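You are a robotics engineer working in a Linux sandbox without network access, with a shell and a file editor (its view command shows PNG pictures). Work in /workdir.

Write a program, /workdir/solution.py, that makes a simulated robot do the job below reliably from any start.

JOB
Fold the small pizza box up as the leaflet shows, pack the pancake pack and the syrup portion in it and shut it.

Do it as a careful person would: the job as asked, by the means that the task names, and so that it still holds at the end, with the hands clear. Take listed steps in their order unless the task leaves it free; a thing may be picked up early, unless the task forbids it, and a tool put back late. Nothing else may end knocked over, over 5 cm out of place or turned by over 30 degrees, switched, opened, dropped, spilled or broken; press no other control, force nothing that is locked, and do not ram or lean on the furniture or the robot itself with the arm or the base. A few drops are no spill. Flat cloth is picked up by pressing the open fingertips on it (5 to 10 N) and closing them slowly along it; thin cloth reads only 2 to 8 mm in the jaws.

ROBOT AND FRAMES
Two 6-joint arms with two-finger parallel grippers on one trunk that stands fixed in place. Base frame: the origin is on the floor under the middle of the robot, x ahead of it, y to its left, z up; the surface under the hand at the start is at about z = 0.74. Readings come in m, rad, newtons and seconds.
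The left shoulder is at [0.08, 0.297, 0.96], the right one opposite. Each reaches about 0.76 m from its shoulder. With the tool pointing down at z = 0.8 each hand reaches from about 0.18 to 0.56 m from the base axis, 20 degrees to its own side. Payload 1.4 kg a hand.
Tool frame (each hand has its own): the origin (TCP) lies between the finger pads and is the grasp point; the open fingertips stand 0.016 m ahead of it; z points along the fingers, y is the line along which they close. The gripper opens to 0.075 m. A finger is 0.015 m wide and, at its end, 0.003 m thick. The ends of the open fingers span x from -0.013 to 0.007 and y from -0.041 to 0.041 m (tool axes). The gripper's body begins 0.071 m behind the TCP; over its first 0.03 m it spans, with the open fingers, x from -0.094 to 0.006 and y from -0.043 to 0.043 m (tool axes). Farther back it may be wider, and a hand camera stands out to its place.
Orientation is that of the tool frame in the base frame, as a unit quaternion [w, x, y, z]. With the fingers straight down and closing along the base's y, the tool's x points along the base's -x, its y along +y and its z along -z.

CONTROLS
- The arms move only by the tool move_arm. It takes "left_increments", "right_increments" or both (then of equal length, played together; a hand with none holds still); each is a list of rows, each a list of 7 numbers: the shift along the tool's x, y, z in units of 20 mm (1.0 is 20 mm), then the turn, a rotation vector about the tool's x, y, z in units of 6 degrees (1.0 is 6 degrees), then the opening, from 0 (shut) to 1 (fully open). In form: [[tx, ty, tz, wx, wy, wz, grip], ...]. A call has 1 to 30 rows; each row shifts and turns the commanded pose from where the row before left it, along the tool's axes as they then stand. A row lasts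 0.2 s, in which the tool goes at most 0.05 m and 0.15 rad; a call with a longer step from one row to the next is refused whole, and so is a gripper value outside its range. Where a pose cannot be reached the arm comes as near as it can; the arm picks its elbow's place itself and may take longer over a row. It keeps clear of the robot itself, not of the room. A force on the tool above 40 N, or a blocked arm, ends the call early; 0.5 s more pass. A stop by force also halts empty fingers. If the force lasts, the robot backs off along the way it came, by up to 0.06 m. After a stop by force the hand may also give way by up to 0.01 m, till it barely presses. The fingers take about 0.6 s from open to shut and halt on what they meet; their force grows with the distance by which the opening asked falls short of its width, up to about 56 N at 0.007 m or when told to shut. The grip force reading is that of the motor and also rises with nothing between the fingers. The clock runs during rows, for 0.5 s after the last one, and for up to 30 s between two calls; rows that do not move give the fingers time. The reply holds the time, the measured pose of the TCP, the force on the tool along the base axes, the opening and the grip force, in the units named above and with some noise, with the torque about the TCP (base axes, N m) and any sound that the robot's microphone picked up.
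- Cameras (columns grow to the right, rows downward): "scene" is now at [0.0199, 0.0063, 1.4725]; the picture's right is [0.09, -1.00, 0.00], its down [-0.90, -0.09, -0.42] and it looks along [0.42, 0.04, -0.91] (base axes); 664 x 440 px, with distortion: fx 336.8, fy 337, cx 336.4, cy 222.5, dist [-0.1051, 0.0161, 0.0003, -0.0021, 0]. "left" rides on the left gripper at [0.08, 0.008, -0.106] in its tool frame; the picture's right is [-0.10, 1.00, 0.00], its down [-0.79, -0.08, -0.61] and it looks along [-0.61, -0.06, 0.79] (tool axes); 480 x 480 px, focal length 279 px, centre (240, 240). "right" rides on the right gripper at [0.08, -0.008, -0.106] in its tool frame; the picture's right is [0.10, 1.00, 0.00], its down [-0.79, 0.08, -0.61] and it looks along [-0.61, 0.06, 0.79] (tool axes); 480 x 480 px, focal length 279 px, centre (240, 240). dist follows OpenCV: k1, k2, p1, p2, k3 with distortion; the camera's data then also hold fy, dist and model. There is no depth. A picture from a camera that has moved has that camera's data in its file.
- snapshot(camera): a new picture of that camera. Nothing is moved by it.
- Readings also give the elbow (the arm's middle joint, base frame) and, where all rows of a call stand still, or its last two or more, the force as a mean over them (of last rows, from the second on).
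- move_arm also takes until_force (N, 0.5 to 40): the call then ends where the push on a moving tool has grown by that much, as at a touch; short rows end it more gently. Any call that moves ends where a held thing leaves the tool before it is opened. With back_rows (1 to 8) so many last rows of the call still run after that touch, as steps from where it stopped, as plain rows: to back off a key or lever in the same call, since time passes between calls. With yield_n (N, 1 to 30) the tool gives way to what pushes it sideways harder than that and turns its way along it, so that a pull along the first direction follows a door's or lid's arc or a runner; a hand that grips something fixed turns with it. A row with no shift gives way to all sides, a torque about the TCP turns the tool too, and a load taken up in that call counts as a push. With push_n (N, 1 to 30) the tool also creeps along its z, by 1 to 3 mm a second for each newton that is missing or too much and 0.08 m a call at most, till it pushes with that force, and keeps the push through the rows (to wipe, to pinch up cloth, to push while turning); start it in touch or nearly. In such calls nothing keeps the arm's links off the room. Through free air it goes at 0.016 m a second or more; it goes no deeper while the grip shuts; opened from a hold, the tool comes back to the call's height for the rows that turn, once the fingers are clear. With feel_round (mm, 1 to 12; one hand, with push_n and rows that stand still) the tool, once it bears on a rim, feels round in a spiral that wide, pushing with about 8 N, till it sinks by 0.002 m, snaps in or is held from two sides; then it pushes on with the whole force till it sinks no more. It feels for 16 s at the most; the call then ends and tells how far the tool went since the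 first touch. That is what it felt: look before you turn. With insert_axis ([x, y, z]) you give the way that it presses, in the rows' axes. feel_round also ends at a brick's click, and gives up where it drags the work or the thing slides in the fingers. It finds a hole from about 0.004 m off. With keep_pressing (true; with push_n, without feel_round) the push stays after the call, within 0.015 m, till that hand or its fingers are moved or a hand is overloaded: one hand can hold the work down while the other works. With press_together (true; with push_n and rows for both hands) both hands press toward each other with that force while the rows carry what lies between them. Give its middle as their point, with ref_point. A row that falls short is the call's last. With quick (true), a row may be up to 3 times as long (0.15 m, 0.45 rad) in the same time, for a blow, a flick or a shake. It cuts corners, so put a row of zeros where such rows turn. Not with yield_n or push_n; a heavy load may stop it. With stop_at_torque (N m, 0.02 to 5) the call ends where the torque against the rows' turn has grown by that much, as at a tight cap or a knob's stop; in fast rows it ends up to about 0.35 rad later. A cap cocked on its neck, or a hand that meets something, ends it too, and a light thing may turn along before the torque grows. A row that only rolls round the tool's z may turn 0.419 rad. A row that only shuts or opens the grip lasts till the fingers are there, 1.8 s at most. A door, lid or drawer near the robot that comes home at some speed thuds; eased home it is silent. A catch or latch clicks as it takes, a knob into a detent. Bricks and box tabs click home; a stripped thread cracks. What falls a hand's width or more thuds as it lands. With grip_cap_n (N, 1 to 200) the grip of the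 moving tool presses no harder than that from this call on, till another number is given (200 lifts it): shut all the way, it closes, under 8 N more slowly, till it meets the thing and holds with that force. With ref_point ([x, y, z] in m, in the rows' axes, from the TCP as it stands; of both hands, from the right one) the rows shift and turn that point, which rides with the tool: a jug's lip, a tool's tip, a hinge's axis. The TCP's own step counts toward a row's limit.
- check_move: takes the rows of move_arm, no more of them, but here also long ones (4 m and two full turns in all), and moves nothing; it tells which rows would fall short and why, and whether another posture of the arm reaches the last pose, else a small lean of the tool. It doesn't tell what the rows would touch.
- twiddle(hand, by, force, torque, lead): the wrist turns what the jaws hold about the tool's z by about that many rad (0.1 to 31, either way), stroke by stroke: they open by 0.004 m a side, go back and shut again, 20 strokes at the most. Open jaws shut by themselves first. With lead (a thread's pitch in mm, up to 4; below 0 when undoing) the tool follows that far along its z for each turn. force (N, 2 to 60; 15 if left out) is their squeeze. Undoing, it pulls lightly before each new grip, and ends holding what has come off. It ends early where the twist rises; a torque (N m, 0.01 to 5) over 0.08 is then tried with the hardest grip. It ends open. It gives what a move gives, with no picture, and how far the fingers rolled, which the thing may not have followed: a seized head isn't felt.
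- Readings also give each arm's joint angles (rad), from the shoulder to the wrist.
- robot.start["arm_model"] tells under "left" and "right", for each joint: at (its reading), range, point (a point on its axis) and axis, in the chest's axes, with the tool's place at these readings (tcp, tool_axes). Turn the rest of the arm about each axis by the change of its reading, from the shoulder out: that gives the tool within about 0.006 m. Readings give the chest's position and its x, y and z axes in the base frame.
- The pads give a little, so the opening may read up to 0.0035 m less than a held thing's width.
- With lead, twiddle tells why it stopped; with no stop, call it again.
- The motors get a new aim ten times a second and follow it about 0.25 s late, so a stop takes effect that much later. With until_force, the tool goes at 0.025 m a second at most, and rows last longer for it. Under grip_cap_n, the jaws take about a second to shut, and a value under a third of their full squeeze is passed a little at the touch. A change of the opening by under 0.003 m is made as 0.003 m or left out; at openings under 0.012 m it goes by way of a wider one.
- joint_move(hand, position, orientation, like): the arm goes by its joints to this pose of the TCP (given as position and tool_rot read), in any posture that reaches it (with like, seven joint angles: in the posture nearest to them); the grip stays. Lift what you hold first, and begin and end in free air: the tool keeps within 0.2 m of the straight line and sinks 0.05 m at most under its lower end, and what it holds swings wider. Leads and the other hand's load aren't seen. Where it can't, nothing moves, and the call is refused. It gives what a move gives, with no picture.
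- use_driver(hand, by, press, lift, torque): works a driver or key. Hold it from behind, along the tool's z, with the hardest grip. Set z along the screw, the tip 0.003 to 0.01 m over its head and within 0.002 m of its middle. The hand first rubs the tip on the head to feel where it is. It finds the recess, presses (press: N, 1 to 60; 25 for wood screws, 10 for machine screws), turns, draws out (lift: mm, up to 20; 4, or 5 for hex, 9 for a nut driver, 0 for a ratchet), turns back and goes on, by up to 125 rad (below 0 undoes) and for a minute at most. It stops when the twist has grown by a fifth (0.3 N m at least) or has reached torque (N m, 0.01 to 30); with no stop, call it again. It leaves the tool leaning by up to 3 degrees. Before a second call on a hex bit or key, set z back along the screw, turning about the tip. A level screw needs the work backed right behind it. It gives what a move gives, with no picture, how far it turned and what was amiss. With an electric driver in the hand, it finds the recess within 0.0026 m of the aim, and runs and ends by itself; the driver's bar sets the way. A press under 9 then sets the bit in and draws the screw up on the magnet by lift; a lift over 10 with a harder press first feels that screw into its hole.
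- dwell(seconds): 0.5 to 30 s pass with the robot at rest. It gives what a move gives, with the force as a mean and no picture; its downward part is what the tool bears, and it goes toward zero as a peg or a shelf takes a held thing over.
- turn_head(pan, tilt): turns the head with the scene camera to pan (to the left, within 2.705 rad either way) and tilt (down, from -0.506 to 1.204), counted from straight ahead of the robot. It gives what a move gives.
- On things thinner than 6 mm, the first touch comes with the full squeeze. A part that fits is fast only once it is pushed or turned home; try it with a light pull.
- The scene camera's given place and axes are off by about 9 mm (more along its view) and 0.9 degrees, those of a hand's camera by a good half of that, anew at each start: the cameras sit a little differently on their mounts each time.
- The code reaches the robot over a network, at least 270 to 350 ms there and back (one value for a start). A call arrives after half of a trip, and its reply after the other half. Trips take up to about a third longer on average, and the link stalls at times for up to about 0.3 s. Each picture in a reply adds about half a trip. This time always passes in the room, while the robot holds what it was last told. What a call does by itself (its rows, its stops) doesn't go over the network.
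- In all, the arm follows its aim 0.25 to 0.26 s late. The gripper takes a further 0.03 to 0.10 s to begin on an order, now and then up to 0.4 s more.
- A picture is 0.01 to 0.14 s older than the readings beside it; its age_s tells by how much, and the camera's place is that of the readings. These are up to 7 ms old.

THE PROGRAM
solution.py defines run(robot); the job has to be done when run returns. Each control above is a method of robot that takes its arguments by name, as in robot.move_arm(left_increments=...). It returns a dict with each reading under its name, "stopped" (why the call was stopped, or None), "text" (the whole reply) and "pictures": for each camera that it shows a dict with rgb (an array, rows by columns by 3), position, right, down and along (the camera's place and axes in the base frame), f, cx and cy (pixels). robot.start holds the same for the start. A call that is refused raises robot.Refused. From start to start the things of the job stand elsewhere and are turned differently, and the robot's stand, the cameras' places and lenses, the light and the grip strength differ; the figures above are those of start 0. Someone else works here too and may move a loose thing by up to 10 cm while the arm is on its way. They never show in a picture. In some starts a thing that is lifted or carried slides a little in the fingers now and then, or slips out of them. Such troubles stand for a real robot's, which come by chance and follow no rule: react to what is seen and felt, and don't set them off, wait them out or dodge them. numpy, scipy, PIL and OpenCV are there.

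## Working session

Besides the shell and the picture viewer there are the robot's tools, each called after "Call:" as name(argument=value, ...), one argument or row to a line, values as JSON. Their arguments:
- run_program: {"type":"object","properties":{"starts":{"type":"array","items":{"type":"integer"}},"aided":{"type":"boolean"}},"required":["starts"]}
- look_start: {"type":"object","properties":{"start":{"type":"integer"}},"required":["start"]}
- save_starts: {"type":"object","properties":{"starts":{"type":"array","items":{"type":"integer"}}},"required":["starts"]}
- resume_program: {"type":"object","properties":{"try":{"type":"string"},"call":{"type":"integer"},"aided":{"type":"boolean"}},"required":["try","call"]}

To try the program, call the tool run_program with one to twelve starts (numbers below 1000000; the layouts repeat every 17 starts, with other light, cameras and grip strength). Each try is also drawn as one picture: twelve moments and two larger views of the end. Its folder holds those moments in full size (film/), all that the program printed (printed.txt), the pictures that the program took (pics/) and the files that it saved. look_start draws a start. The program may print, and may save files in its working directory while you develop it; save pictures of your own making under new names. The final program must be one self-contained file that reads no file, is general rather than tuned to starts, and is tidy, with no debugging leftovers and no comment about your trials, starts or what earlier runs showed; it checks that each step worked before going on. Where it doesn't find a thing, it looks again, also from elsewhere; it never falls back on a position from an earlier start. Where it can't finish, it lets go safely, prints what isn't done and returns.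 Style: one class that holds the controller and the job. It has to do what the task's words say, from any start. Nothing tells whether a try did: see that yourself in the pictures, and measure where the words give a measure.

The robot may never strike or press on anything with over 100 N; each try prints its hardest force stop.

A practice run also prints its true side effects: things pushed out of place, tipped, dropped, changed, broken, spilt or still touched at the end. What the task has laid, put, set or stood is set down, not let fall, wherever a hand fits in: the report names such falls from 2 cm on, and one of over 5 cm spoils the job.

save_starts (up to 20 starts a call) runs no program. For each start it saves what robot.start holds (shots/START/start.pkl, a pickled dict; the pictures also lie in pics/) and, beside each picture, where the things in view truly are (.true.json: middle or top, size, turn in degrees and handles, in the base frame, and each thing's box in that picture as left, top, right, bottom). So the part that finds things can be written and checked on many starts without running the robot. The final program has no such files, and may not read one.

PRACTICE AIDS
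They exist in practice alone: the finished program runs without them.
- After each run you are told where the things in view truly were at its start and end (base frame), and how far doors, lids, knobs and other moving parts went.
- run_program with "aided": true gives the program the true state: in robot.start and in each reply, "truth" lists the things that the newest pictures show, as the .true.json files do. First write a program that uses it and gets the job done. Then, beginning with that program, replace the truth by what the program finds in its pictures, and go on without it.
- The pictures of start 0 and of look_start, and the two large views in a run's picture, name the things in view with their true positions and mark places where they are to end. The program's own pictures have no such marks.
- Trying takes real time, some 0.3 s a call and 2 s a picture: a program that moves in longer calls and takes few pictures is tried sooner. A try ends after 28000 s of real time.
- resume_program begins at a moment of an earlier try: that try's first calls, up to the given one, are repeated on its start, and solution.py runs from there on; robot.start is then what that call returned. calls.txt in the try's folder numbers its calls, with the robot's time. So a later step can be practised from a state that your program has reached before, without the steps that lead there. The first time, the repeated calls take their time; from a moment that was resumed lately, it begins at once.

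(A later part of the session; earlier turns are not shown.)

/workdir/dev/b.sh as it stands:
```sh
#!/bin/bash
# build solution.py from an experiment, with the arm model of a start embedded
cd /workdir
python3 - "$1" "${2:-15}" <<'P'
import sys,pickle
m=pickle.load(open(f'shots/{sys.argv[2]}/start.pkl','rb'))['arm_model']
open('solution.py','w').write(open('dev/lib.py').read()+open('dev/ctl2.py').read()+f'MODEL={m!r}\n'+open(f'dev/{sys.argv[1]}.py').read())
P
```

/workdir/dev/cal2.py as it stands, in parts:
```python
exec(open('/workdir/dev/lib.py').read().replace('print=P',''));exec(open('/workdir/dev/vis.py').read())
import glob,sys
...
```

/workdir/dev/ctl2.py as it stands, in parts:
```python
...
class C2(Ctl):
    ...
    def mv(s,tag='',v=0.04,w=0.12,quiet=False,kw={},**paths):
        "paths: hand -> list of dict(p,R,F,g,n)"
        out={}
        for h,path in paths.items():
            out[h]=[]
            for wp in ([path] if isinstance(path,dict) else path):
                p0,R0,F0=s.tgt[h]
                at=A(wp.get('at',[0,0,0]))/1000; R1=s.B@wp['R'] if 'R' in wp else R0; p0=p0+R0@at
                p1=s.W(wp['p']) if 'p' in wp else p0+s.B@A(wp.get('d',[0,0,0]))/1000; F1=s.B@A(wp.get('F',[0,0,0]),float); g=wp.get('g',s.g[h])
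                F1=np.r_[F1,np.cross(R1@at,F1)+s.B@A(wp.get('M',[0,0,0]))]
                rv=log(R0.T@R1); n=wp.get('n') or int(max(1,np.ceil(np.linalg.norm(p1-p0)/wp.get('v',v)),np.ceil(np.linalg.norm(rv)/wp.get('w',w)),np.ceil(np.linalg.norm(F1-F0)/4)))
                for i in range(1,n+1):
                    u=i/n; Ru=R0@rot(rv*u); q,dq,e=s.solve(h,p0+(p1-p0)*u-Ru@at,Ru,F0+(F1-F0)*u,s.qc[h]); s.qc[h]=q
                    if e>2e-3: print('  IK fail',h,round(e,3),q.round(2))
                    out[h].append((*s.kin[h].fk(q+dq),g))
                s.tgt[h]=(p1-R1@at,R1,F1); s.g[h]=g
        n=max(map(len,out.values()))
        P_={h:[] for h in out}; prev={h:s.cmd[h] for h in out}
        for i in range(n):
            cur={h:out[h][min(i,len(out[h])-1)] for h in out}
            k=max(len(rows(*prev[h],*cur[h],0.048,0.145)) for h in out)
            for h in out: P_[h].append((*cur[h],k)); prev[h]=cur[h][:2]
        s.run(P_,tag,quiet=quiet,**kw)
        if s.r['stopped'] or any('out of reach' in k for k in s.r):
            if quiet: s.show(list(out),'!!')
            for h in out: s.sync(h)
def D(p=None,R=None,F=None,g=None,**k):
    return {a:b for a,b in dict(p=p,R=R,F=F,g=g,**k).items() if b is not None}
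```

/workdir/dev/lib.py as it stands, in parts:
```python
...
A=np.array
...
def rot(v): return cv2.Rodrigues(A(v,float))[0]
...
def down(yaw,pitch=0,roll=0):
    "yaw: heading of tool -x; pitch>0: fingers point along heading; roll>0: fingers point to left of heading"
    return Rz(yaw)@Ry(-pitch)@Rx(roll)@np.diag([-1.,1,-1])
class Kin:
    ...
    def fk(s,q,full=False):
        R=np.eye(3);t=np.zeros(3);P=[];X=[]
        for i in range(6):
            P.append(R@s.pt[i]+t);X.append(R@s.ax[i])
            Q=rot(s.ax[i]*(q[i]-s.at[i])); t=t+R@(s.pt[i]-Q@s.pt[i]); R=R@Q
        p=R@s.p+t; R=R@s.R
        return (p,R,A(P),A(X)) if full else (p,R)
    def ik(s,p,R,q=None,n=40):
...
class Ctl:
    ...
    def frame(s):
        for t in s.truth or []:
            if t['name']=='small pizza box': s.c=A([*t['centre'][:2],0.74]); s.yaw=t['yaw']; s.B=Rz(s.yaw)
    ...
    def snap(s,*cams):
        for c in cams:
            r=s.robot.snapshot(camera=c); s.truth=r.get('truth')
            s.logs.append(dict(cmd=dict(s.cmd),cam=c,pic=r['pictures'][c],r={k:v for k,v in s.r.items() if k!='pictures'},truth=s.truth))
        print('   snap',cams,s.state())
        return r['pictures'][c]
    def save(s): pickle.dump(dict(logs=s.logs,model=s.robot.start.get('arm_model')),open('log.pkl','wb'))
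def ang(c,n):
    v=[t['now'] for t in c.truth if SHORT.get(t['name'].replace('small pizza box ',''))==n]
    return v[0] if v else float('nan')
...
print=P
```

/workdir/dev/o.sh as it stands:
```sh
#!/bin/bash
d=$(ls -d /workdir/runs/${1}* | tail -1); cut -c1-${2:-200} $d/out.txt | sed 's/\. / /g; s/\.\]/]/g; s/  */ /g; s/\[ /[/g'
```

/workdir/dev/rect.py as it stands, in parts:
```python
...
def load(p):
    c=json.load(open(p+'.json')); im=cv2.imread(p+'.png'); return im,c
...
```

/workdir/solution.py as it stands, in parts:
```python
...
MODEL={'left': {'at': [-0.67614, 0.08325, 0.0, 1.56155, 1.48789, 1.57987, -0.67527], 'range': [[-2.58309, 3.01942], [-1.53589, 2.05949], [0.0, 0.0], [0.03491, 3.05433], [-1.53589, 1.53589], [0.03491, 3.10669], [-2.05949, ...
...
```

```bash
cd /workdir; cat > dev/col.py <<'E'
import re,sys
exec(open('/workdir/dev/lib.py').read().replace('print=P',''))
from scipy.optimize import least_squares
res,model=pickle.load(open('/workdir/runs/019_start15/chk.pkl','rb')); K={h:Kin(model[h]) for h in model}
q0={'left':K['left'].ik(A([.36,.25,.85]),down(-60,15))[0],'right':K['right'].ik(A([.36,-.25,.85]),down(60,15))[0]}
def frames(h,q):
    p,R,P,X=K[h].fk(q,True); F=[]
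    for i,j in ((1,2),(2,3)):
        u=P[j]-P[i]; u/=np.linalg.norm(u); F.append((P[i],np.c_[u,X[i],np.cross(u,X[i])]))
    F.append((P[3],np.c_[X[4],X[3],np.cross(X[4],X[3])])); F.append((p,R)); return F
data=[];body=[];import collections;cnt=collections.Counter()
for r in res:
    m=re.search(r['h']+r' hand would fall short: row (\d+).*?\(row \d+: (.*?); short by ([\d.]+) m',r['text'])
    cnt[(r['mode'],m.group(2) if m else r['text'][:40])]+=1
    if not m or int(m.group(1))<4 or r['o']+' hand would' in r['text']: continue
    k=int(m.group(1))-2; p=r['p']+r['d']*k-r['d']/np.linalg.norm(r['d'])*min(float(m.group(3)),np.linalg.norm(r['d']))
    q=K[r['h']].ik(p,r['R'],q0[r['h']],100)[0]; qo=K[r['o']].ik(r['po'],r['Ro'],q0[r['o']],100)[0]
    if 'other arm' in m.group(2): data.append((frames(r['h'],q),frames(r['o'],qo)))
    elif 'body' in m.group(2): body.append((frames(r['h'],q),q,p,r['h']))
print(cnt,len(data),len(body))
F=frames('left',q0['left']);p,R,P,X=K['left'].fk(q0['left'],True)
for i,(o,Q) in enumerate(F): print(i,((np.r_[P,[p]]-o)@Q*1000).round(0).tolist())
pickle.dump((data,body),open('/workdir/tmp/col.pkl','wb'))
E
python3 dev/col.py
```

```text
Counter({('arm', 'the arm would meet the other arm'): 211, ('body', "the arm would meet the robot's body"): 115, ('arm', 'every row is in reach'): 84, ('body', 'every row is in reach'): 3, ('arm', 'right hand would fall short: row 2 (row '): 2, ('arm', "the arm would meet the robot's body"): 1, ('arm', 'left hand would fall short: row 2 (row 2'): 1, ('body', 'the arm would meet the other arm'): 1}) 205 115
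0 [[-44.0, 0.0, 12.0], [0.0, 0.0, 0.0], [264.0, -0.0, 0.0], [185.0, -0.0, -240.0], [130.0, -0.0, -303.0], [84.0, -7.0, -279.0], [-52.0, -0.0, -300.0]]
1 [[85.0, 0.0, -296.0], [82.0, 0.0, -251.0], [0.0, 0.0, 0.0], [252.0, -0.0, 0.0], [330.0, -0.0, -33.0], [321.0, -7.0, -84.0], [384.0, -0.0, -207.0]]
2 [[-317.0, 0.0, -125.0], [-290.0, 0.0, -88.0], [-196.0, 0.0, 159.0], [0.0, 0.0, 0.0], [39.0, -0.0, -74.0], [-0.0, -7.0, -109.0], [-29.0, -0.0, -244.0]]
3 [[169.0, -235.0, -117.0], [146.0, -219.0, -153.0], [47.0, -179.0, -395.0], [-55.0, -10.0, -239.0], [-70.0, 30.0, -166.0], [-44.0, 0.0, -131.0], [0.0, 0.0, 0.0]]
```

```bash
cd /workdir; cat > dev/col2.py <<'E'
import numpy as np,pickle
from scipy.optimize import least_squares
np.set_printoptions(precision=0,suppress=True,linewidth=200)
data,body=pickle.load(open('/workdir/tmp/col.pkl','rb'))
S0=np.array([(0,50,0,0,45),(0,130,0,0,45),(0,200,0,0,45),(0,264,0,0,50),(1,50,0,35,45),(1,110,0,30,40),(1,180,0,15,38),(1,252,0,0,40),
(2,0,0,-35,35),(2,55,0,-74,38),(2,0,0,-74,35),(3,-44,0,-150,35),(3,-44,0,-115,35),(3,-75,24,-90,25),(3,-75,-24,-90,25),(3,-15,24,-90,25),(3,-15,-24,-90,25),(3,80,0,-106,25),(3,40,0,-120,15),(3,-15,0,-50,25),(3,-3,0,-15,12),(3,-3,0,8,8)],float)
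li=S0[:,0].astype(int)
def pack(Fs): return np.array([[f[0] for f in F] for F in Fs])[:,li]*1000,np.array([[f[1] for f in F] for F in Fs])[:,li]
a=pack([d[0] for d in data]);b=pack([d[1] for d in data]);c=pack([d[0] for d in body])
def cen(a,S): return a[0]+np.einsum('nsij,sj->nsi',a[1],S[:,:3])
def clr(S):
    d=np.linalg.norm(cen(a,S)[:,:,None]-cen(b,S)[:,None],axis=-1)-S[:,3,None]-S[None,:,3]; return d.reshape(len(d),-1)
def plate(S,x,z):
    C=cen(c,S); d=np.hypot(np.maximum(C[...,0]-x,0),np.maximum(C[...,2]-z,0))-S[:,3]; d[:,:4]=999; return d
print('init',np.percentile(clr(S0[:,1:]).min(1),[5,25,50,75,95]),np.percentile(plate(S0[:,1:],150,880).min(1),[5,25,50,75,95]))
def f(v):
    S=v[2:].reshape(-1,4); return np.r_[clr(S).min(1)/3,plate(S,*v[:2]).min(1)/4,((S-S0[:,1:])/[12,6,12,8]).ravel()]
r=least_squares(f,np.r_[150,880,S0[:,1:].ravel()],loss='soft_l1',max_nfev=60); S=r.x[2:].reshape(-1,4)
d=clr(S);print(np.percentile(d.min(1),[0,5,25,50,75,95,100]),np.percentile(plate(S,*r.x[:2]).min(1),[0,5,25,50,75,95,100]),r.x[:2])
i=d.argmin(1);n=len(S);print(np.c_[li,S,np.bincount(np.r_[i//n,i%n],minlength=n),np.bincount(plate(S,*r.x[:2]).argmin(1),minlength=n)])
pl=plate(S,*r.x[:2]).min(1)
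for k in np.argsort(-pl)[:12]: print(body[k][3],np.degrees(body[k][1]),body[k][2]*1000,pl[k].round())
E
python3 dev/col2.py
```

```text
init [-28.  -7.   8.  24.  50.] [-25.  -6.   5.  11.  17.]
[-32. -15.  -4.  -0.   4.  21.  39.] [-16. -10.  -1.  -0.   1.   8.  35.] [144. 889.]
[[   0.   50.   -0.   -0.   45.    0.    0.]
 [   0.  130.   -0.    0.   45.    0.    0.]
 [   0.  200.    0.    0.   45.    0.    0.]
 [   0.  264.    0.    0.   50.    0.    0.]
 [   1.   45.   -0.   42.   42.    0.    0.]
 [   1.  121.   -4.   36.   41.    3.    0.]
 [   1.  200.    1.   40.   31.    4.    0.]
 [   1.  282.   -5.   19.   49.   85.    4.]
 [   2.   -0.    2.  -31.   30.    0.    0.]
 [   2.   85.   12.  -60.   31.   43.    1.]
 [   2.  -31.  -21.  -77.   23.   21.    2.]
 [   3.  -56.   19. -175.   20.   21.    0.]
 [   3.  -74.   16. -115.    5.   15.    0.]
 [   3. -106.   45.  -93.   13.   74.    5.]
 [   3. -104.  -41.  -85.   19.   95.    7.]
 [   3.  -16.   55.  -81.   10.    8.   11.]
 [   3.   -5.  -40.  -81.   16.   14.   12.]
 [   3.  161.    2.  -85.    0.    0.   56.]
 [   3.   31.   -1. -125.   12.    5.    1.]
 [   3.  -21.   -5.  -62.   14.   11.    0.]
 [   3.   15.  -14.  -10.    9.    6.    1.]
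 [   3.    5.    2.   39.   13.    5.   15.]]
right [  4.   3. 141.  43. 112.   9.] [ 216. -346.  835.] 35.0
left [  7. -12. 148.  36. 104. -10.] [229. 329. 846.] 26.0
right [ 42.  39. 158. -30. 120. -54.] [ 279. -253.  712.] 11.0
right [ 28.  -4. 156.  29.  67. -96.] [ 204. -197.  793.] 11.0
right [ 41.  -9. 146.  47.  75. -67.] [ 175. -195.  839.] 10.0
right [ -6.  11. 151.  30. 106. -51.] [ 179. -390.  789.] 9.0
left [ 14.  29. 150.  21.  97. -60.] [179. 331. 735.] 8.0
left [ 30.  -4. 161. -16. 121.  12.] [324. 236. 822.] 7.0
right [ 72.  29. 105.  43.  91. -16.] [180.  18. 825.] 7.0
left [ 50.   9. 145.  12.  66. -44.] [191.  81. 789.] 5.0
left [ 62.  12. 127.  35.  90.   3.] [179.  66. 828.] 5.0
left [ -22.   19.  150.   34.   79. -112.] [179. 357. 750.] 4.0
```

```bash
cd /workdir; cat > dev/col3.py <<'E'
import numpy as np,pickle
np.set_printoptions(precision=0,suppress=True,linewidth=200)
data,body=pickle.load(open('/workdir/tmp/col.pkl','rb'))
rows=[]
for F,q,p,h in body:
    o,R=F[3]; w=lambda v:o*1000+R@v
    cam=w([80,0,-106]); rows.append((cam[0],cam[2],abs(cam[1]),*w([0,0,16])[[0,2]],min(w([x,y,-85])[0] for x in(-94,6) for y in(-45,45)),w([-44,0,-85])[2],*(R[0]*100)))
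rows=np.array(rows); rows=rows[np.argsort(rows[:,7])]
print(rows[::3])
E
python3 dev/col3.py
```

```text
[[ 188.  813.  296.  275.  696.  261.  799. -100.    6.    6.]
 [ 171.  861.   61.  264.  754.  245.  856.  -99.   -4.   11.]
 [ 186.  812.  184.  279.  708.  256.  810.  -98.   13.   12.]
 [ 113.  878.  221.  214.  773.  186.  881.  -98.    9.   18.]
 [ 136.  941.  327.  232.  831.  199.  931.  -96.   25.   15.]
 [ 113.  869.  213.  151.  740.  172.  812.  -95.    9.  -30.]
 [ 139.  965.  100.  171.  826.  191.  907.  -92.  -19.  -34.]
 [  81.  903.   23.  197.  815.  143.  912.  -89.  -27.   37.]
 [ 192.  816.  391.  322.  751.  262.  858.  -86.   -9.   51.]
 [ 189.  813.  115.  307.  733.  244.  843.  -84.   35.   41.]
 [ 185.  778.  269.  306.  707.  236.  816.  -79.  -39.   47.]
 [ 189.  833.  338.  325.  784.  252.  891.  -78.   16.   60.]
 [ 104.  904.  433.  173.  835.  133.  936.  -76.  -64.    6.]
 [ 149.  764.   73.  250.  707.  184.  813.  -73.   59.   35.]
 [ 182.  823.  388.  254.  708.  205.  812.  -71.   70.   12.]
 [ 130.  909.  154.  172.  816.  148.  917.  -70.  -70.  -12.]
 [ 185.  842.  291.  289.  785.  214.  894.  -65.  -63.   42.]
 [ 169.  922.  355.  170.  802.  179.  886.  -64.   64.  -42.]
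 [ 185.  792.  243.  299.  762.  218.  864.  -64.  -57.   52.]
 [ 186.  809.  291.  284.  781.  209.  881.  -61.  -68.   40.]
 [ 178.  838.  134.  244.  767.  186.  876.  -55.   82.   18.]
 [ 152.  911.   64.  197.  778.  152.  870.  -52.  -85.    3.]
 [ 147.  744.  472.  227.  696.  155.  803.  -49.  -80.   33.]
 [ 173.  837.  119.  202.  721.  162.  825.  -42.   91.   -4.]
 [ 172.  829.  288.  191.  693.  157.  783.  -38.   92.   -9.]
 [ 164.  720.  315.  181.  698.  145.  793.  -34.   94.   -9.]
 [ 195.  856.  384.  174.  720.  162.  801.  -20.   93.  -31.]
 [ 138.  887.  275.  186.  830.  112.  937.  -13.  -94.   31.]
 [ 211.  859.  406.  154.  751.  168.  835.   -9.  -85.  -52.]
 [ 182.  818.  105.  257.  789.  162.  883.   -7.  -81.   58.]
 [ 227.  822.  306.  287.  699.  199.  773.   -2.  -88.   48.]
 [ 216.  798.  451.  182.  702.  166.  807.    0.  -96.  -28.]
 [ 211.  799.  233.  250.  752.  162.  852.    9.  -92.   38.]
 [ 221.  886.  231.  186.  771.  153.  872.   11.  -97.  -21.]
 [ 232.  887.  219.  166.  828.  148.  934.   20.  -89.  -40.]
 [ 199.  856.  148.  189.  819.  109.  920.   28.   95.   10.]
 [ 207.  933.  324.  227.  824.  103.  909.   46.  -75.   47.]
 [ 291.  829.  318.  209.  740.  162.  847.   49.   80.  -35.]
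 [ 279.  874.  164.  275.  734.  155.  813.   56.   76.   33.]]
```

```bash
cd /workdir; python3 - <<'E'
s=open('dev/col2.py').read()
s=s.replace("def plate(S,x,z):","def plate(S,x,z,zl):").replace("np.maximum(C[...,2]-z,0))","np.maximum(np.maximum(C[...,2]-z,zl-C[...,2]),0))")
s=s.replace("150,880","155,835,790").replace("v[2:]","v[3:]").replace("v[:2]","v[:3]").replace("r.x[2:]","r.x[3:]").replace("r.x[:2]","r.x[:3]")
s=s.replace("(1,252,0,0,40)","(1,252,0,0,40),(1,275,0,20,40)").replace("(3,-75,24,-90,25),(3,-75,-24,-90,25),(3,-15,24,-90,25),(3,-15,-24,-90,25),(3,80,0,-106,25)","(3,-85,32,-88,22),(3,-85,-32,-88,22),(3,-45,32,-88,22),(3,-45,-32,-88,22),(3,-8,32,-88,22),(3,-8,-32,-88,22),(3,85,0,-112,30)").replace("[12,6,12,8]","[8,5,8,5]")
open('dev/col2.py','w').write(s)
E
python3 dev/col2.py | head -32
```

```text
init [-34. -15.  -0.  12.  32.] [-10.  -4.   3.  13.  26.]
[-28. -13.  -3.  -0.   4.  18.  36.] [-12.  -9.  -2.  -0.   2.  13.  40.] [156. 865. 799.]
[[   0.   50.    0.    0.   45.    0.    0.]
 [   0.  130.    0.    0.   45.    0.    0.]
 [   0.  200.    0.    0.   45.    0.    0.]
 [   0.  264.    0.   -0.   50.    0.    0.]
 [   1.   44.   -1.   45.   38.    1.    0.]
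 [   1.  123.   -2.   27.   40.    3.    0.]
 [   1.  184.   -1.   24.   27.    4.    0.]
 [   1.  259.   -5.   22.   50.   35.    1.]
 [   1.  316.   -1.   15.   31.   67.    1.]
 [   2.   -0.    3.  -34.   32.    1.    0.]
 [   2.   87.    4.  -60.   28.   40.    0.]
 [   2.  -11.   -1.  -71.   35.   24.    2.]
 [   3.  -51.   14. -179.   27.   18.    4.]
 [   3.  -42.   -2. -103.    8.    3.    0.]
 [   3. -104.   41. -100.   13.   67.    4.]
 [   3. -106.  -37.  -92.   17.   89.    4.]
 [   3.  -43.   41.  -82.   13.   11.    9.]
 [   3.  -41.  -47.  -91.   11.   17.    5.]
 [   3.  -11.   35.  -83.    9.    7.    1.]
 [   3.    1.  -37.  -83.   13.   10.   14.]
 [   3.   96.   -1. -123.   12.    3.   37.]
 [   3.   43.   -2. -128.   10.    1.    5.]
 [   3.   -9.   -3.  -51.   10.    1.    0.]
 [   3.   19.    5.  -23.   12.    5.   22.]
 [   3.   -2.    1.   15.   10.    3.    6.]]
left [  7. -12. 148.  36. 104. -10.] [229. 329. 846.] 40.0
right [  4.   3. 141.  43. 112.   9.] [ 216. -346.  835.] 31.0
right [  8. -16. 151.  33.  67. -17.] [ 219. -224.  847.] 29.0
right [ 21.   7. 152.  27. 122.  15.] [ 210. -326.  800.] 20.0
left [-29. -15. 155.  25.  88. -10.] [210. 386. 821.] 17.0
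```

```bash
cd /workdir; ls runs/00[2-4]*/pics/*.png tmp pics | head -70 | tr '\n' ' '; grep -l leaflet runs/00[2-4]*/pics/*_left.true.json runs/00[2-4]*/pics/*_right.true.json 2>/dev/null; grep -n snap dev/e2.py dev/e3.py | head
```

```text
runs/002_start15/pics/000_left.png runs/002_start15/pics/000_right.png runs/002_start15/pics/000_scene.png runs/002_start15/pics/002_left.png runs/002_start15/pics/004_left.png runs/002_start15/pics/007_left.png runs/002_start15/pics/011_right.png runs/002_start15/pics/012_scene.png runs/003_start15/pics/000_left.png runs/003_start15/pics/000_right.png runs/003_start15/pics/000_scene.png runs/003_start15/pics/002_left.png runs/003_start15/pics/013_left.png runs/003_start15/pics/019_left.png runs/003_start15/pics/030_left.png runs/004_start15/pics/000_left.png runs/004_start15/pics/000_right.png runs/004_start15/pics/000_scene.png runs/004_start15/pics/002_right.png runs/004_start15/pics/003_scene.png runs/004_start15/pics/005_right.png runs/004_start15/pics/008_right.png runs/004_start15/pics/010_right.png runs/004_start15/pics/018_right.png runs/004_start15/pics/019_left.png runs/004_start15/pics/026_right.png runs/004_start15/pics/039_right.png runs/004_start15/pics/040_left.png runs/004_start15/pics/044_right.png runs/004_start15/pics/045_left.png runs/004_start15/pics/046_scene.png runs/004_start15/pics/049_right.png  pics:  tmp: a.png all0.png all1.png cal.pkl col.pkl leaf.png r1.png r2.png dev/e2.py:13:    robot.snapshot(camera='left')
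dev/e2.py:16:    robot.snapshot(camera='left')
dev/e2.py:21:    robot.snapshot(camera='left')
dev/e2.py:31:    robot.snapshot(camera='left')
dev/e3.py:5:    c.snap('right','scene')
dev/e3.py:7:    c.snap('right')
dev/e3.py:9:    c.snap('right')
dev/e3.py:11:    c.snap('right')
dev/e3.py:18:    c.go(h,[-150,20,20]); c.snap('right','left')
dev/e3.py:22:    c.snap('right')
```

View /workdir/tmp/leaf.png

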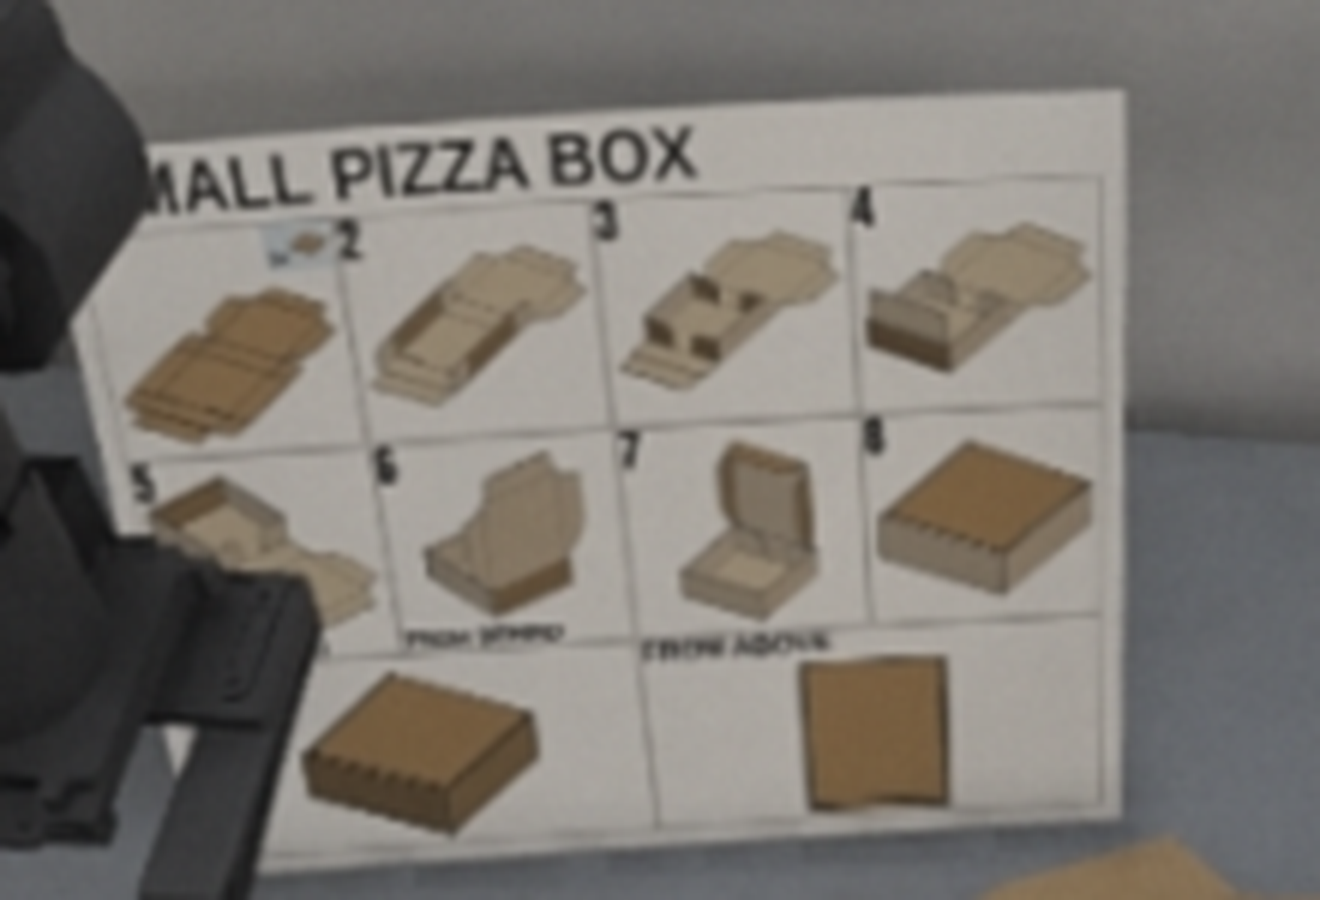

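```bash
cd /workdir; cat >> dev/ctl2.py <<'E'
SPH=A([(0,130,0,0,45),(0,264,0,0,50),(1,44,0,45,38),(1,123,0,27,40),(1,184,0,24,32),(1,259,0,22,50),(1,316,0,15,31),(2,0,0,-34,32),(2,85,0,-60,30),(2,-10,0,-71,35),
 (3,-51,0,-179,35),(3,-44,0,-130,35),(3,-100,38,-94,18),(3,-100,-38,-94,18),(3,-45,42,-86,14),(3,-45,-42,-86,14),(3,-5,36,-83,13),(3,-5,-36,-83,13),(3,-50,0,-90,30),(3,88,0,-115,26),(3,40,0,-126,12),(3,-15,0,-52,20),(3,-3,0,-18,12)],float)
def spheres(k,q):
    p,R,Pj,X=k.fk(q,True); F=[]
    for i in (1,2):
        u=Pj[i+1]-Pj[i]; u/=np.linalg.norm(u); F.append((Pj[i],np.c_[u,X[i],np.cross(u,X[i])]))
    F+=[(Pj[3],np.c_[X[4],X[3],np.cross(X[4],X[3])]),(p,R)]
    return A([F[int(s[0])][0]*1000+F[int(s[0])][1]@s[1:4] for s in SPH])
def gap(a,b): return (np.linalg.norm(a[:,None]-b[None],axis=2)-SPH[:,4,None]-SPH[:,4]).min()
def plate(a): return (np.hypot(np.maximum(a[:,0]-156,0),np.maximum(np.maximum(a[:,2]-865,799-a[:,2]),0))-SPH[:,4])[2:].min()
X_,Y_,Z_=np.eye(3)
def dirs(u,th):
    a=np.radians(th); return u*np.cos(a)+Z_*np.sin(a),Z_*np.cos(a)-u*np.sin(a)
def turn(axis,deg): return rot(A(axis)*np.radians(deg))
def press(c,h,p,R,P=20,g=0):
    p=A(p,float)
    c.mv(**{h:[D(p+[0,0,70],R,g=g),D(p+[0,0,14]),D(p,v=.005),D(F=[0,0,-6]),D(F=[0,0,-P])]},tag='hold')
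def unpress(c,h,up=80):
    c.mv(**{h:[D(F=[0,0,-6]),D(n=2),D(d=[0,0,15],v=.008),D(d=[0,0,up-15])]},quiet=True)
def edge_pinch(c,h,o,u,L,R0,end=42,name=None,N=15,P=26,inset=12):
    ax=np.cross(u,Z_); sy=np.sign(R0[:,1]@u); inner=lambda w:[0,-sy*w/2,0]; a=A(o,float)-u*inset+Z_*3; F=-u*4-Z_*P
    c.mv(**{h:[D(a+Z_*70,turn(ax,-3)@R0,g=1,at=inner(75)),D(a+Z_*12,at=inner(75)),D(n=2),D(a,at=inner(75),v=.005),D(F=-Z_*6,at=inner(60)),D(F=-Z_*P,at=inner(50))]},tag='press')
    c.mv(**{h:D(a,F=F,at=inner(L+inset),g=0,n=6)},kw=dict(grip_cap_n=N),tag='pinch')
    for ths in ((5,10,15,20),(26,32,end)):
        path=[]
        for th in ths:
            b=inset*u+L*dirs(u,th)[0]-Z_*3; w=np.linalg.norm(b)
            path.append(D(a,turn(ax,np.degrees(np.arctan2(b[2],b@u)))@R0,F=F,M=ax*min(.15,th/100),at=inner(w),n=2))
        c.mv(**{h:path},tag='roll')
    c.mv(**{h:[D(F=-Z_*P*.7,at=inner(w),g=1,n=3)]},kw=dict(grip_cap_n=200),quiet=True)
    c.mv(**{h:[D(F=-Z_*5,at=inner(w)),D(n=2),D(d=Z_*25,v=.01)]},tag='free')
def sweep(c,h,o,u,L,R0,th0,th1,ramp=-12,Lc=36,M=.15):
    ax=np.cross(u,Z_); sy=np.sign(R0[:,1]@u); at=[0,sy*37.5,0]; o=A(o,float); R=turn(ax,ramp)@R0
    edge=lambda th:o+Z_*1.5+L*dirs(u,th)[0]-dirs(u,th)[1]*1.5
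    e=edge(th0); dz=min(e[2]-1,14); s=e-Z_*dz
    path=[D(s+u*12+Z_*(dz+15),R,g=1,at=at),D(s+u*12,at=at,v=.008),D(s+u*2,at=at,v=.005)]
    for th in np.arange(th0+5,th1+4.9,5):
        th=min(th,th1); m=M*min(1,(th-th0)/35); d,n=dirs(u,th)
        if th<80:
            p=edge(th)-Z_*dz; p[2]=min(p[2],Lc+1.5); F=(-u*.94+Z_*.34*min(1,(80-th)/30)); F=F*m/(L/1000*(F@n))
        else: p=o+Z_*1.5+Lc*d-n*2; F=n*m/Lc*1000
        path.append(D(p,F=F,at=at,n=1 if th>th0+20 else 2))
    c.mv(**{h:path+[D(F=F,at=at,n=3)]},tag='sweep')
    back=[D(o+Z_*1.5+(Lc+2)*dirs(u,th)[0]-dirs(u,th)[1]*4,at=at,n=2) for th in np.linspace(th1,max(th0,th1*.75-35),5)[1:]]
    c.mv(**{h:back+[D(d=u*10+Z_*5,at=at),D(d=Z_*45)]},tag='free')
E
python3 - <<'E'
s=open('/workdir/dev/ctl2.py').read()
s=s.replace("        s.run(P_,tag,quiet=quiet,**kw)\n","""        qq={h:s.qc[h] for h in s.qc}; lo=[999,999]
        for i in range(0,n,2):
            sp={}
            for h in qq:
                qq[h]=s.kin[h].ik(*(P_[h][i][:2] if h in P_ else s.cmd[h]),qq[h])[0]; sp[h]=spheres(s.kin[h],qq[h])
            lo=[min(lo[0],gap(*sp.values())),min(lo[1],*map(plate,sp.values()))]
        if min(lo)<20: print('  tight: arms %.0f plate %.0f'%tuple(lo))
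        s.run(P_,tag,quiet=quiet,**kw)
""")
s=s.replace("if e>2e-3: print('  IK fail',h,round(e,3),q.round(2))","if e>2e-3 and (i==n): print('  IK fail',h,round(e,3),q.round(2))")
open('/workdir/dev/ctl2.py','w').write(s)
E
cat > dev/e17.py <<'E'
def run(robot):
    c=C2(robot)
    c.mv(left=D([0,-120,120],down(120,20),g=0),right=D([0,200,120],down(240,25),g=0),quiet=True)
    c.mv(left=[D([0,-120,14]),D([0,-120,3],v=.005),D(F=[0,0,-5])],right=[D([0,220,14]),D([0,220,3],v=.005),D(F=[0,0,-5])],quiet=True)
    c.mv(left=D(d=[-30,30,0],F=[-2,2,-5],v=.01),right=D(d=[-30,30,0],F=[-2,2,-5],v=.01),tag='drag')
    unpress(c,'left'); unpress(c,'right'); c.frame()
    press(c,'right',[0,112,3],down(245,28))
    for sg,name in ((1,'RS'),(-1,'LS')):
        c.frame(); R0=down(90,15); o=[sg*81.5,-45,0]; u=X_*sg
        edge_pinch(c,'left',o,u,51,R0); c.frame()
        if ang(c,name)<6: break
        sweep(c,'left',o,u,51,down(90,22),ang(c,name),140,ramp=-10 if sg>0 else -4)
        c.snap('left')
    c.snap('scene')
    c.save()
E
dev/b.sh e17
```

```text
(no output)
```

Call:
run_program(
  starts=[15],
  aided=true,
)

```text
start 15: the program ran to its end; ended at 80 s after 27 calls; force stops 0; side effects: none; picture: runs/020_start15/film.png
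truly, at the start (base frame, m): small pizza box middle [0.366, 0.077, 0.741], turned -177.0 degrees; pancake pack middle [0.451, 0.386, 0.751], turned 76.0 degrees; small pizza box inside top [0.366, 0.075, 0.743], turned -177.0 degrees; syrup portion middle [0.339, -0.407, 0.749], turned 131.0 degrees; small pizza box lid flap middle [0.384, -0.244, 0.741], turned to 0.0 degrees (shut 90.0, open 0.0); small pizza box right lid wing middle [0.282, -0.151, 0.741], turned to 0.0 degrees (shut 90.0, open 0.0); small pizza box inner wall middle [0.356, 0.246, 0.741], turned to -0.0 degrees (shut 90.0, open 0.0); small pizza box wall top middle [0.358, 0.218, 0.741], turned to -0.0 degrees (shut 90.0, open 0.0); small pizza box lid middle [0.378, -0.142, 0.741], turned to 0.0 degrees (shut 90.0, open 0.0); small pizza box right front ear middle [0.252, 0.183, 0.741], turned to -0.0 degrees (shut 90.0, open 0.0); small pizza box front wall middle [0.359, 0.189, 0.741], turned to -0.0 degrees (shut 90.0, open 0.0); small pizza box left lid wing middle [0.475, -0.14, 0.741], turned to 0.0 degrees (shut 90.0, open 0.0)
truly, at the end (base frame, m): small pizza box middle [0.377, 0.052, 0.741], turned 180.0 degrees; small pizza box inside top [0.377, 0.05, 0.743], turned 180.0 degrees; syrup portion middle [0.339, -0.407, 0.749], turned 131.0 degrees; small pizza box back wall middle [0.376, -0.06, 0.741], turned to 0.0 degrees (shut 90.0, open 0.0); small pizza box left back ear middle [0.482, -0.061, 0.747], turned to 0.8 degrees (shut 90.0, open 0.0); small pizza box left side middle [0.483, 0.051, 0.747], turned to 12.3 degrees (shut 90.0, open 0.0); small pizza box lid middle [0.375, -0.167, 0.741], turned to -0.0 degrees (shut 90.0, open 0.0); small pizza box left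 front ear middle [0.484, 0.164, 0.747], turned to 0.1 degrees (shut 90.0, open 0.0); small pizza box left lid wing middle [0.472, -0.171, 0.742], turned to 0.1 degrees (shut 90.0, open 0.0); small pizza box right back ear middle [0.27, -0.059, 0.749], turned to 0.9 degrees (shut 90.0, open 0.0); small pizza box front wall middle [0.377, 0.164, 0.742], turned to 0.0 degrees (shut 90.0, open 0.0); small pizza box right lid wing middle [0.278, -0.17, 0.742], turned to 0.1 degrees (shut 90.0, open 0.0); small pizza box wall top middle [0.378, 0.193, 0.742], turned to 0.2 degrees (shut 90.0, open 0.0); small pizza box right side middle [0.27, 0.053, 0.748], turned to 15.3 degrees (shut 90.0, open 0.0); small pizza box inner wall middle [0.378, 0.222, 0.742], turned to -0.1 degrees (shut 90.0, open 0.0); small pizza box lid flap middle [0.374, -0.27, 0.742], turned to 0.1 degrees (shut 90.0, open 0.0)
truly, parts that move: small pizza box lid flap turns from 90 (shut) to 0 (open) degrees: 0 at the start, 0 to 0.1 on the way, 0.1 at the end; small pizza box right lid wing turns from 90 (shut) to 0 (open) degrees: 0 at the start, 0 to 0.1 on the way, 0.1 at the end; small pizza box inner wall turns from 90 (shut) to 0 (open) degrees: -0 at the start, -0.1 to -0 on the way, -0.1 at the end; small pizza box wall top turns from 90 (shut) to 0 (open) degrees: -0 at the start, -0 to 0.3 on the way, 0.2 at the end; small pizza box lid turns from 90 (shut) to 0 (open) degrees: 0 at the start, 0 to 0.2 on the way, -0 at the end; small pizza box right front ear turns from 90 (shut) to 0 (open) degrees: -0 at the start, -0 to 0.2 on the way, -0 at the end; small pizza box front wall turns from 90 (shut) to 0 (open) degrees: -0 at the start, -0.2 to 0.1 on the way, 0 at the end; small pizza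 box left lid wing turns from 90 (shut) to 0 (open) degrees: 0 at the start, 0 to 0.1 on the way, 0.1 at the end
```

```bash
cd /workdir; dev/o.sh 020 200
```

```text
drag[7] l tip[-36 -88 2] e[-6 2 -1] F[-1 2 -4] r[0 1 -0] r tip[-33 255 3] e[-3 5 0] F[-0 1 -3] r[1 1 -0] | box [-24 22] -177.0 t0 z0.742 
hold[16] r tip[4 117 3] e[4 5 -0] F[-0 -0 -21] r[1 -1 -0] | box [0 1] -177.0 t0 z0.741 
press[21] l tip[115 -47 -2] e[8 -2 -3] F[4 0 -24] w75/0N r[0 -2 0] | box [0 0] -177.0 t0 z0.741 
pinch[23] l tip[106 -47 -1] e[5 -2 -2] F[-2 -0 -24] w59/6N r[-0 -1 0] | box [-0 -1] -177.0 t0 z0.741 
roll[25] l tip[101 -48 7] e[1 -3 -4] F[-5 -1 -23] w58/10N r[-1 0 -0] | box [-0 -1] -177.0 t0 z0.741 RS18 
roll[28] l tip[100 -50 12] e[6 -5 -6] F[-6 -0 -22] w47/12N r[-2 -1 -0] | box [-1 -1] -177.0 t0 z0.741 RS36 
free[32] l tip[111 -48 41] e[17 -3 -2] F[-2 -0 2] w74/0N r[-1 -4 0] | box [-1 0] -177.0 t7 z0.752 BW7 RS14 RB6 LB6 
sweep[39] l tip[72 -50 38] e[54 -5 6] F[-6 1 2] w75/2N r[-1 -2 -0] | box [-9 -2] 180.0 t6 z0.75 BW6 RS33 RB4 LB6 
sweep[44] l tip[43 -66 19] e[24 -21 -14] F[-5 3 0] w75/2N r[-5 -5 -0] | box [-33 4] 171.0 t0 z0.741 RS26 RB1 LB1 
free[47] l tip[72 -46 89] e[1 -1 -3] F[-0 1 1] w74/0N r[-0 -0 0] | box [-33 4] 171.0 t0 z0.741 RS15 
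 snap ('left',) box [-33 4] 171.0 t0 z0.741 RS15 
 IK fail left 0.003 [0.44 1.35 0.23 1.5 1.34 -1.3 ]
press[52] l tip[-105 -44 -5] e[2 1 -6] F[-5 -1 -23] w74/0N r[-1 -0 -1] | box [0 0] 171.0 t0 z0.741 RS15 
pinch[55] l tip[-100 -44 -7] e[1 1 -9] F[2 -0 -23] w58/11N r[-1 0 -1] | box [0 0] 171.0 t0 z0.741 RS15 
roll[57] l tip[-94 -40 1] e[5 5 -10] F[5 -2 -23] w57/12N r[0 -1 -1] | box [0 0] 171.0 t0 z0.741 LS19 RS15 
roll[60] l tip[-105 -41 22] e[-11 4 4] F[-2 1 -2] w44/0N r[1 3 -1] | box [2 -1] 172.0 t0 z0.742 LS14 RS15 [('stopped in r', 'the arm was blocked (hand on something outside); 
!![62] l tip[-113 -37 27] e[-7 4 5] F[-1 1 -1] w75/0N r[1 1 -1] | box [2 -1] 172.0 t0 z0.741 LS13 RS15 [('stopped in r', 'the arm was blocked (hand on something outside); the c
free[64] l tip[-101 -38 38] e[12 -1 -14] F[1 -0 0] w75/0N r[-1 -3 -0] | box [5 -0] 172.0 t0 z0.742 LS13 RS15 
sweep[71] l tip[-19 -47 28] e[-1 -2 -1] F[2 0 1] w75/0N r[-1 -9 0] | box [42 8] 180.0 t0 z0.742 LS12 RS15 
sweep[75] l tip[27 -52 12] e[45 -7 -16] F[2 0 -1] w75/0N r[-2 -10 0] | box [42 8] 180.0 t0 z0.741 LS12 RS15 
free[78] l tip[-61 -43 74] e[10 2 -14] F[-3 0 0] w75/0N r[-0 -3 -0] | box [42 8] 180.0 t0 z0.741 LS12 RS15 
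 snap ('left',) box [42 8] 180.0 t0 z0.741 LS12 RS15 
 snap ('scene',) box [42 8] 180.0 t0 z0.741 LS12 RS15 
```

```bash
cd /workdir; cat > dev/prim.py <<'E'
class Fold:
    "one-handed folding of a panel about a level crease: o on the crease, u outward"
    def __init__(s,c,h,o,u,L,R0,name):
        s.c,s.h,s.o,s.u,s.L,s.R0,s.name=c,h,A(o,float),A(u,float),L,R0,name; s.ax=np.cross(s.u,Z_); s.sy=np.sign(R0[:,1]@s.u)
    def R(s,rho): return turn(s.ax,rho)@s.R0
    def inner(s,w): return [0,-s.sy*w/2,0]
    def mv(s,path,tag='',**k): s.c.mv(**{s.h:path},tag=s.name+' '+tag,quiet=not tag,**k)
    def plant(s,inset,rho,P,high=20):
        s.c.frame(); a=s.o-s.u*inset+Z_*3; at=s.inner(75); s.a=a
        s.mv([D(a+Z_*high,s.R(rho),g=1,at=at),D(a+Z_*10,at=at,v=.01),D(a,at=at,v=.005),D(F=-Z_*6,at=s.inner(60)),D(F=-Z_*P,at=s.inner(55 if rho<0 else 75))],kw=dict(grip_cap_n=200))
    def leave(s,w,P,rho=0,up=12):
        at=s.inner(75)
        s.mv([D(s.a,F=-Z_*P*.6,at=at,g=1,n=3),D(s.a,s.R(rho),F=-Z_*5,at=at),D(at=at,n=1),D(d=Z_*up,v=.01)],'free',kw=dict(grip_cap_n=200))
    def lift(s,th0,th1,inset,N,P):
        s.plant(inset,-2,P); hc=s.L*np.sin(np.radians(th0))-3; F=-s.u*4-Z_*P
        def cfg(th):
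            b=inset*s.u+s.L*dirs(s.u,th)[0]-Z_*3; n=np.linalg.norm(b); k=max(hc,0)
            return np.degrees(np.arctan2(b[2],b@s.u)-np.arcsin(k/n)),np.sqrt(n*n-k*k)
        s.mv(D(s.a,F=F,at=s.inner(cfg(th0)[1]),g=0,n=6),kw=dict(grip_cap_n=N))
        path=[]
        for th in np.arange(th1,th0+2,-5)[::-1]:
            rho,w=cfg(th); path.append(D(s.a,s.R(rho),F=F,M=s.ax*min(.15,(th-th0)/100),at=s.inner(w),n=2))
        s.mv(path,'roll%.0f'%rho); s.leave(w,P)
    def draw(s,inset,rho0,rho1,w1,P,N=25):
        s.plant(inset,rho0,P,high=20); path=[]; n=int((75-w1)/3.2)
        for i in range(1,n+1):
            w=75+(w1-75)*i/n; path.append(D(s.a,s.R(rho0+(rho1-rho0)*i/n),F=-s.u*2-Z_*P,M=s.ax*.1,at=s.inner(w),g=w/75,n=1))
        s.mv(path+[D(s.a,F=-s.u*2-Z_*P,M=s.ax*.1,at=s.inner(w),n=4)],'draw',kw=dict(grip_cap_n=N))
        s.mv([D(s.a,F=-Z_*P,at=s.inner(w),g=w/75,n=1) for w in np.linspace(w1,75,7)[1:]])
        s.leave(75,P,rho0)
E
sed -i "s#+f'MODEL={m!r}\\\\n'#+open('dev/prim.py').read()+f'MODEL={m!r}\\\\n'#" dev/b.sh; grep -c prim dev/b.sh
cat > dev/e18.py <<'E'
def run(robot):
    c=C2(robot,MODEL); c.snap('scene'); c.frame()
    press(c,'right',[0,190,3],down(245,28),15)
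    for sg,name in ((1,'RS'),(-1,'LS')):
        f=Fold(c,'left',[sg*81.5,-30,0],X_*sg,51,down(90,18),name)
        c.mv(left=D([sg*100,-30,80],f.R(0),g=1),quiet=True)
        f.lift(0,33,12,14,23)
        if ang(c,name)<6: break
        f.lift(ang(c,name),62,18,14,20)
        f.draw(20,0,22,20,16)
        c.snap('left')
        f.draw(50,15,25,32,14)
        c.mv(left=D(d=Z_*70)); c.snap('left')
    c.snap('scene')
    c.save()
E
dev/b.sh e18; head -8 runs/020_start15/calls.txt
```

```text
1
1 3.0 s move_arm
2 5.5 s move_arm
3 7.4 s move_arm
4 9.7 s move_arm
5 12.0 s move_arm
6 15.7 s move_arm
7 20.6 s move_arm
8 22.8 s move_arm
```

Call:
resume_program(
  try="020_start15",
  call=5,
  aided=true,
)

```text
start 15: the program ran to its end; ended at 130 s after 43 calls; force stops 1, the hardest at 40 N; side effects: none; picture: runs/021_start15/film.png
truly, at the start (base frame, m): small pizza box middle [0.366, 0.077, 0.741], turned -177.0 degrees; pancake pack middle [0.451, 0.386, 0.751], turned 76.0 degrees; small pizza box inside top [0.366, 0.075, 0.743], turned -177.0 degrees; syrup portion middle [0.339, -0.407, 0.749], turned 131.0 degrees; small pizza box lid flap middle [0.384, -0.244, 0.741], turned to 0.0 degrees (shut 90.0, open 0.0); small pizza box right lid wing middle [0.282, -0.151, 0.741], turned to 0.0 degrees (shut 90.0, open 0.0); small pizza box inner wall middle [0.356, 0.246, 0.741], turned to -0.0 degrees (shut 90.0, open 0.0); small pizza box wall top middle [0.358, 0.218, 0.741], turned to -0.0 degrees (shut 90.0, open 0.0); small pizza box lid middle [0.378, -0.142, 0.741], turned to 0.0 degrees (shut 90.0, open 0.0); small pizza box right front ear middle [0.252, 0.183, 0.741], turned to -0.0 degrees (shut 90.0, open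 0.0); small pizza box front wall middle [0.359, 0.189, 0.741], turned to -0.0 degrees (shut 90.0, open 0.0); small pizza box left lid wing middle [0.475, -0.14, 0.741], turned to 0.0 degrees (shut 90.0, open 0.0)
truly, at the end (base frame, m): small pizza box middle [0.347, 0.051, 0.741], turned -174.0 degrees; pancake pack middle [0.451, 0.386, 0.751], turned 76.0 degrees; small pizza box inside top [0.347, 0.049, 0.743], turned -174.0 degrees; syrup portion middle [0.339, -0.407, 0.749], turned 131.0 degrees; small pizza box lid middle [0.368, -0.167, 0.742], turned to -0.0 degrees (shut 90.0, open 0.0); small pizza box left lid wing middle [0.465, -0.161, 0.742], turned to 0.2 degrees (shut 90.0, open 0.0); small pizza box back wall middle [0.358, -0.061, 0.742], turned to 0.0 degrees (shut 90.0, open 0.0); small pizza box left side middle [0.452, 0.061, 0.751], turned to 22.6 degrees (shut 90.0, open 0.0); small pizza box left back ear middle [0.462, -0.05, 0.751], turned to 0.0 degrees (shut 90.0, open 0.0); small pizza box left front ear middle [0.441, 0.173, 0.751], turned to 0.1 degrees (shut 90.0, open 0.0); small pizza box lid flap middle [0.378, -0.269, 0.742], turned to 0.1 degrees (shut 90.0, open 0.0); small pizza box right lid wing middle [0.272, -0.18, 0.742], turned to 0.2 degrees (shut 90.0, open 0.0); small pizza box front wall middle [0.336, 0.163, 0.742], turned to 0.3 degrees (shut 90.0, open 0.0); small pizza box wall top middle [0.333, 0.192, 0.742], turned to 0.1 degrees (shut 90.0, open 0.0); small pizza box right back ear middle [0.254, -0.07, 0.752], turned to -0.0 degrees (shut 90.0, open 0.0); small pizza box inner wall middle [0.331, 0.22, 0.742], turned to -0.0 degrees (shut 90.0, open 0.0)
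truly, parts that move: small pizza box lid flap turns from 90 (shut) to 0 (open) degrees: 0 at the start, 0 to 0.1 on the way, 0.1 at the end; small pizza box right lid wing turns from 90 (shut) to 0 (open) degrees: 0 at the start, 0 to 0.2 on the way, 0.2 at the end; small pizza box inner wall turns from 90 (shut) to 0 (open) degrees: -0 at the start, -0 to -0 on the way, -0 at the end; small pizza box wall top turns from 90 (shut) to 0 (open) degrees: -0 at the start, -0 to 0.3 on the way, 0.1 at the end; small pizza box lid turns from 90 (shut) to 0 (open) degrees: 0 at the start, -0.1 to 0 on the way, -0 at the end; small pizza box right front ear turns from 90 (shut) to 0 (open) degrees: -0 at the start, -0 to 0.2 on the way, 0.2 at the end; small pizza box front wall turns from 90 (shut) to 0 (open) degrees: -0 at the start, -0 to 0.7 on the way, 0.3 at the end; small pizza box left lid wing turns from 90 (shut) to 0 (open) degrees: 0 at the start, 0 to 0.2 on the way, 0.2 at the end
```

```bash
cd /workdir; dev/o.sh 021 200
```

```text
 snap ('scene',) box [0 0] -177.0 t0 z0.742 
hold[16] r tip[3 191 3] e[3 1 0] F[-0 -0 -14] r[0 -1 -0] | box [0 0] -177.0 t0 z0.741 
RS roll24[28] l tip[101 -34 12] e[5 -4 -4] F[-5 -2 -14] w50/7N r[-1 -0 -0] | box [0 0] -177.0 t0 z0.741 RS29 
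RS free[31] l tip[111 -31 14] e[4 -1 -1] F[-1 0 0] w75/0N r[-0 -1 0] | box [0 0] -177.0 t0 z0.741 RS8 
RS roll41[42] l tip[95 -36 15] e[9 -6 -7] F[-7 0 -16] w46/12N r[-2 -1 -1] | box [-2 0] -177.0 t0 z0.741 RS53 
RS free[45] l tip[103 -28 15] e[2 2 0] F[-1 -0 0] w75/0N r[0 -0 0] | box [-2 0] -177.0 t0 z0.742 RS23 
RS draw[53] l tip[98 -35 14] e[27 -5 8] F[-5 -1 -20] w39/21N r[-1 -5 -1] | box [-2 0] -178.0 t0 z0.741 RS52 
RS free[58] l tip[101 -28 15] e[2 2 -0] F[1 -1 1] w75/0N r[-0 -0 -0] | box [-3 0] -178.0 t0 z0.742 RS25 
 snap ('left',) box [-3 0] -178.0 t0 z0.742 RS25 
RS draw[67] l tip[48 -33 7] e[2 -3 -3] F[-3 1 -13] w32/0N r[-1 0 -0] | box [-1 0] -178.0 t0 z0.741 RS25 
RS free[72] l tip[69 -28 25] e[1 2 0] F[1 0 -0] w75/0N r[0 -0 0] | box [-1 0] -178.0 t0 z0.741 RS25 
[73] l tip[70 -28 93] e[2 2 -2] F[1 -0 0] w75/0N r[0 -0 -0] | box [-1 0] -178.0 t0 z0.742 RS25 
 snap ('left',) box [-1 0] -178.0 t0 z0.742 RS25 
LS roll24[85] l tip[-102 -24 18] e[-5 6 2] F[2 -0 0] w50/0N r[1 2 -0] | box [1 -0] -178.0 t0 z0.742 LS10 [('stopped in r', 'the arm was blocked (hand on something outside); th
LS free[88] l tip[-94 -33 6] e[13 -3 -9] F[-1 0 0] w75/0N r[-1 -3 -1] | box [3 1] -178.0 t0 z0.741 LS10 
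LS roll39[100] l tip[-77 -31 19] e[9 -1 -2] F[-2 2 -1] w43/0N r[0 -2 -1] | box [20 -2] -177.0 t0 z0.741 LS20 [('stopped in r', 'the arm was blocked (hand on something outside); the 
LS free[103] l tip[-93 -30 7] e[8 0 -8] F[0 -1 0] w75/0N r[-1 -2 -1] | box [20 -2] -177.0 t0 z0.741 LS20 
LS draw[111] l tip[-82 -30 12] e[-11 0 5] F[4 0 -18] w38/22N r[-0 2 0] | box [13 1] -176.0 t0 z0.741 LS48 
!![112] l tip[-92 -30 17] e[4 -0 0] F[1 -0 -0] w47/0N r[0 4 1] | box [15 0] -176.0 t0 z0.741 LS23 [('stopped in r', 'the force on the tool passed its limit at 40 N (the readings')]
LS free[115] l tip[-88 -31 7] e[11 -1 -8] F[1 -0 -1] w75/0N r[-1 -2 -0] | box [17 1] -176.0 t0 z0.742 LS23 
 snap ('left',) box [17 1] -176.0 t0 z0.742 LS23 
LS draw[123] l tip[-33 -29 7] e[13 1 -3] F[2 -1 -15] w31/0N r[-0 -2 -1] | box [10 2] -174.0 t0 z0.741 LS23 RS25 
LS free[128] l tip[-55 -34 16] e[13 -4 -9] F[-0 0 1] w75/0N r[-1 -3 -1] | box [10 2] -174.0 t0 z0.741 LS23 
[129] l tip[-59 -32 86] e[9 -2 -9] F[-0 0 1] w75/0N r[-1 -3 -1] | box [10 2] -174.0 t0 z0.741 LS23 
 snap ('left',) box [10 2] -174.0 t0 z0.741 LS23 
 snap ('scene',) box [10 2] -174.0 t0 z0.741 LS23 
```

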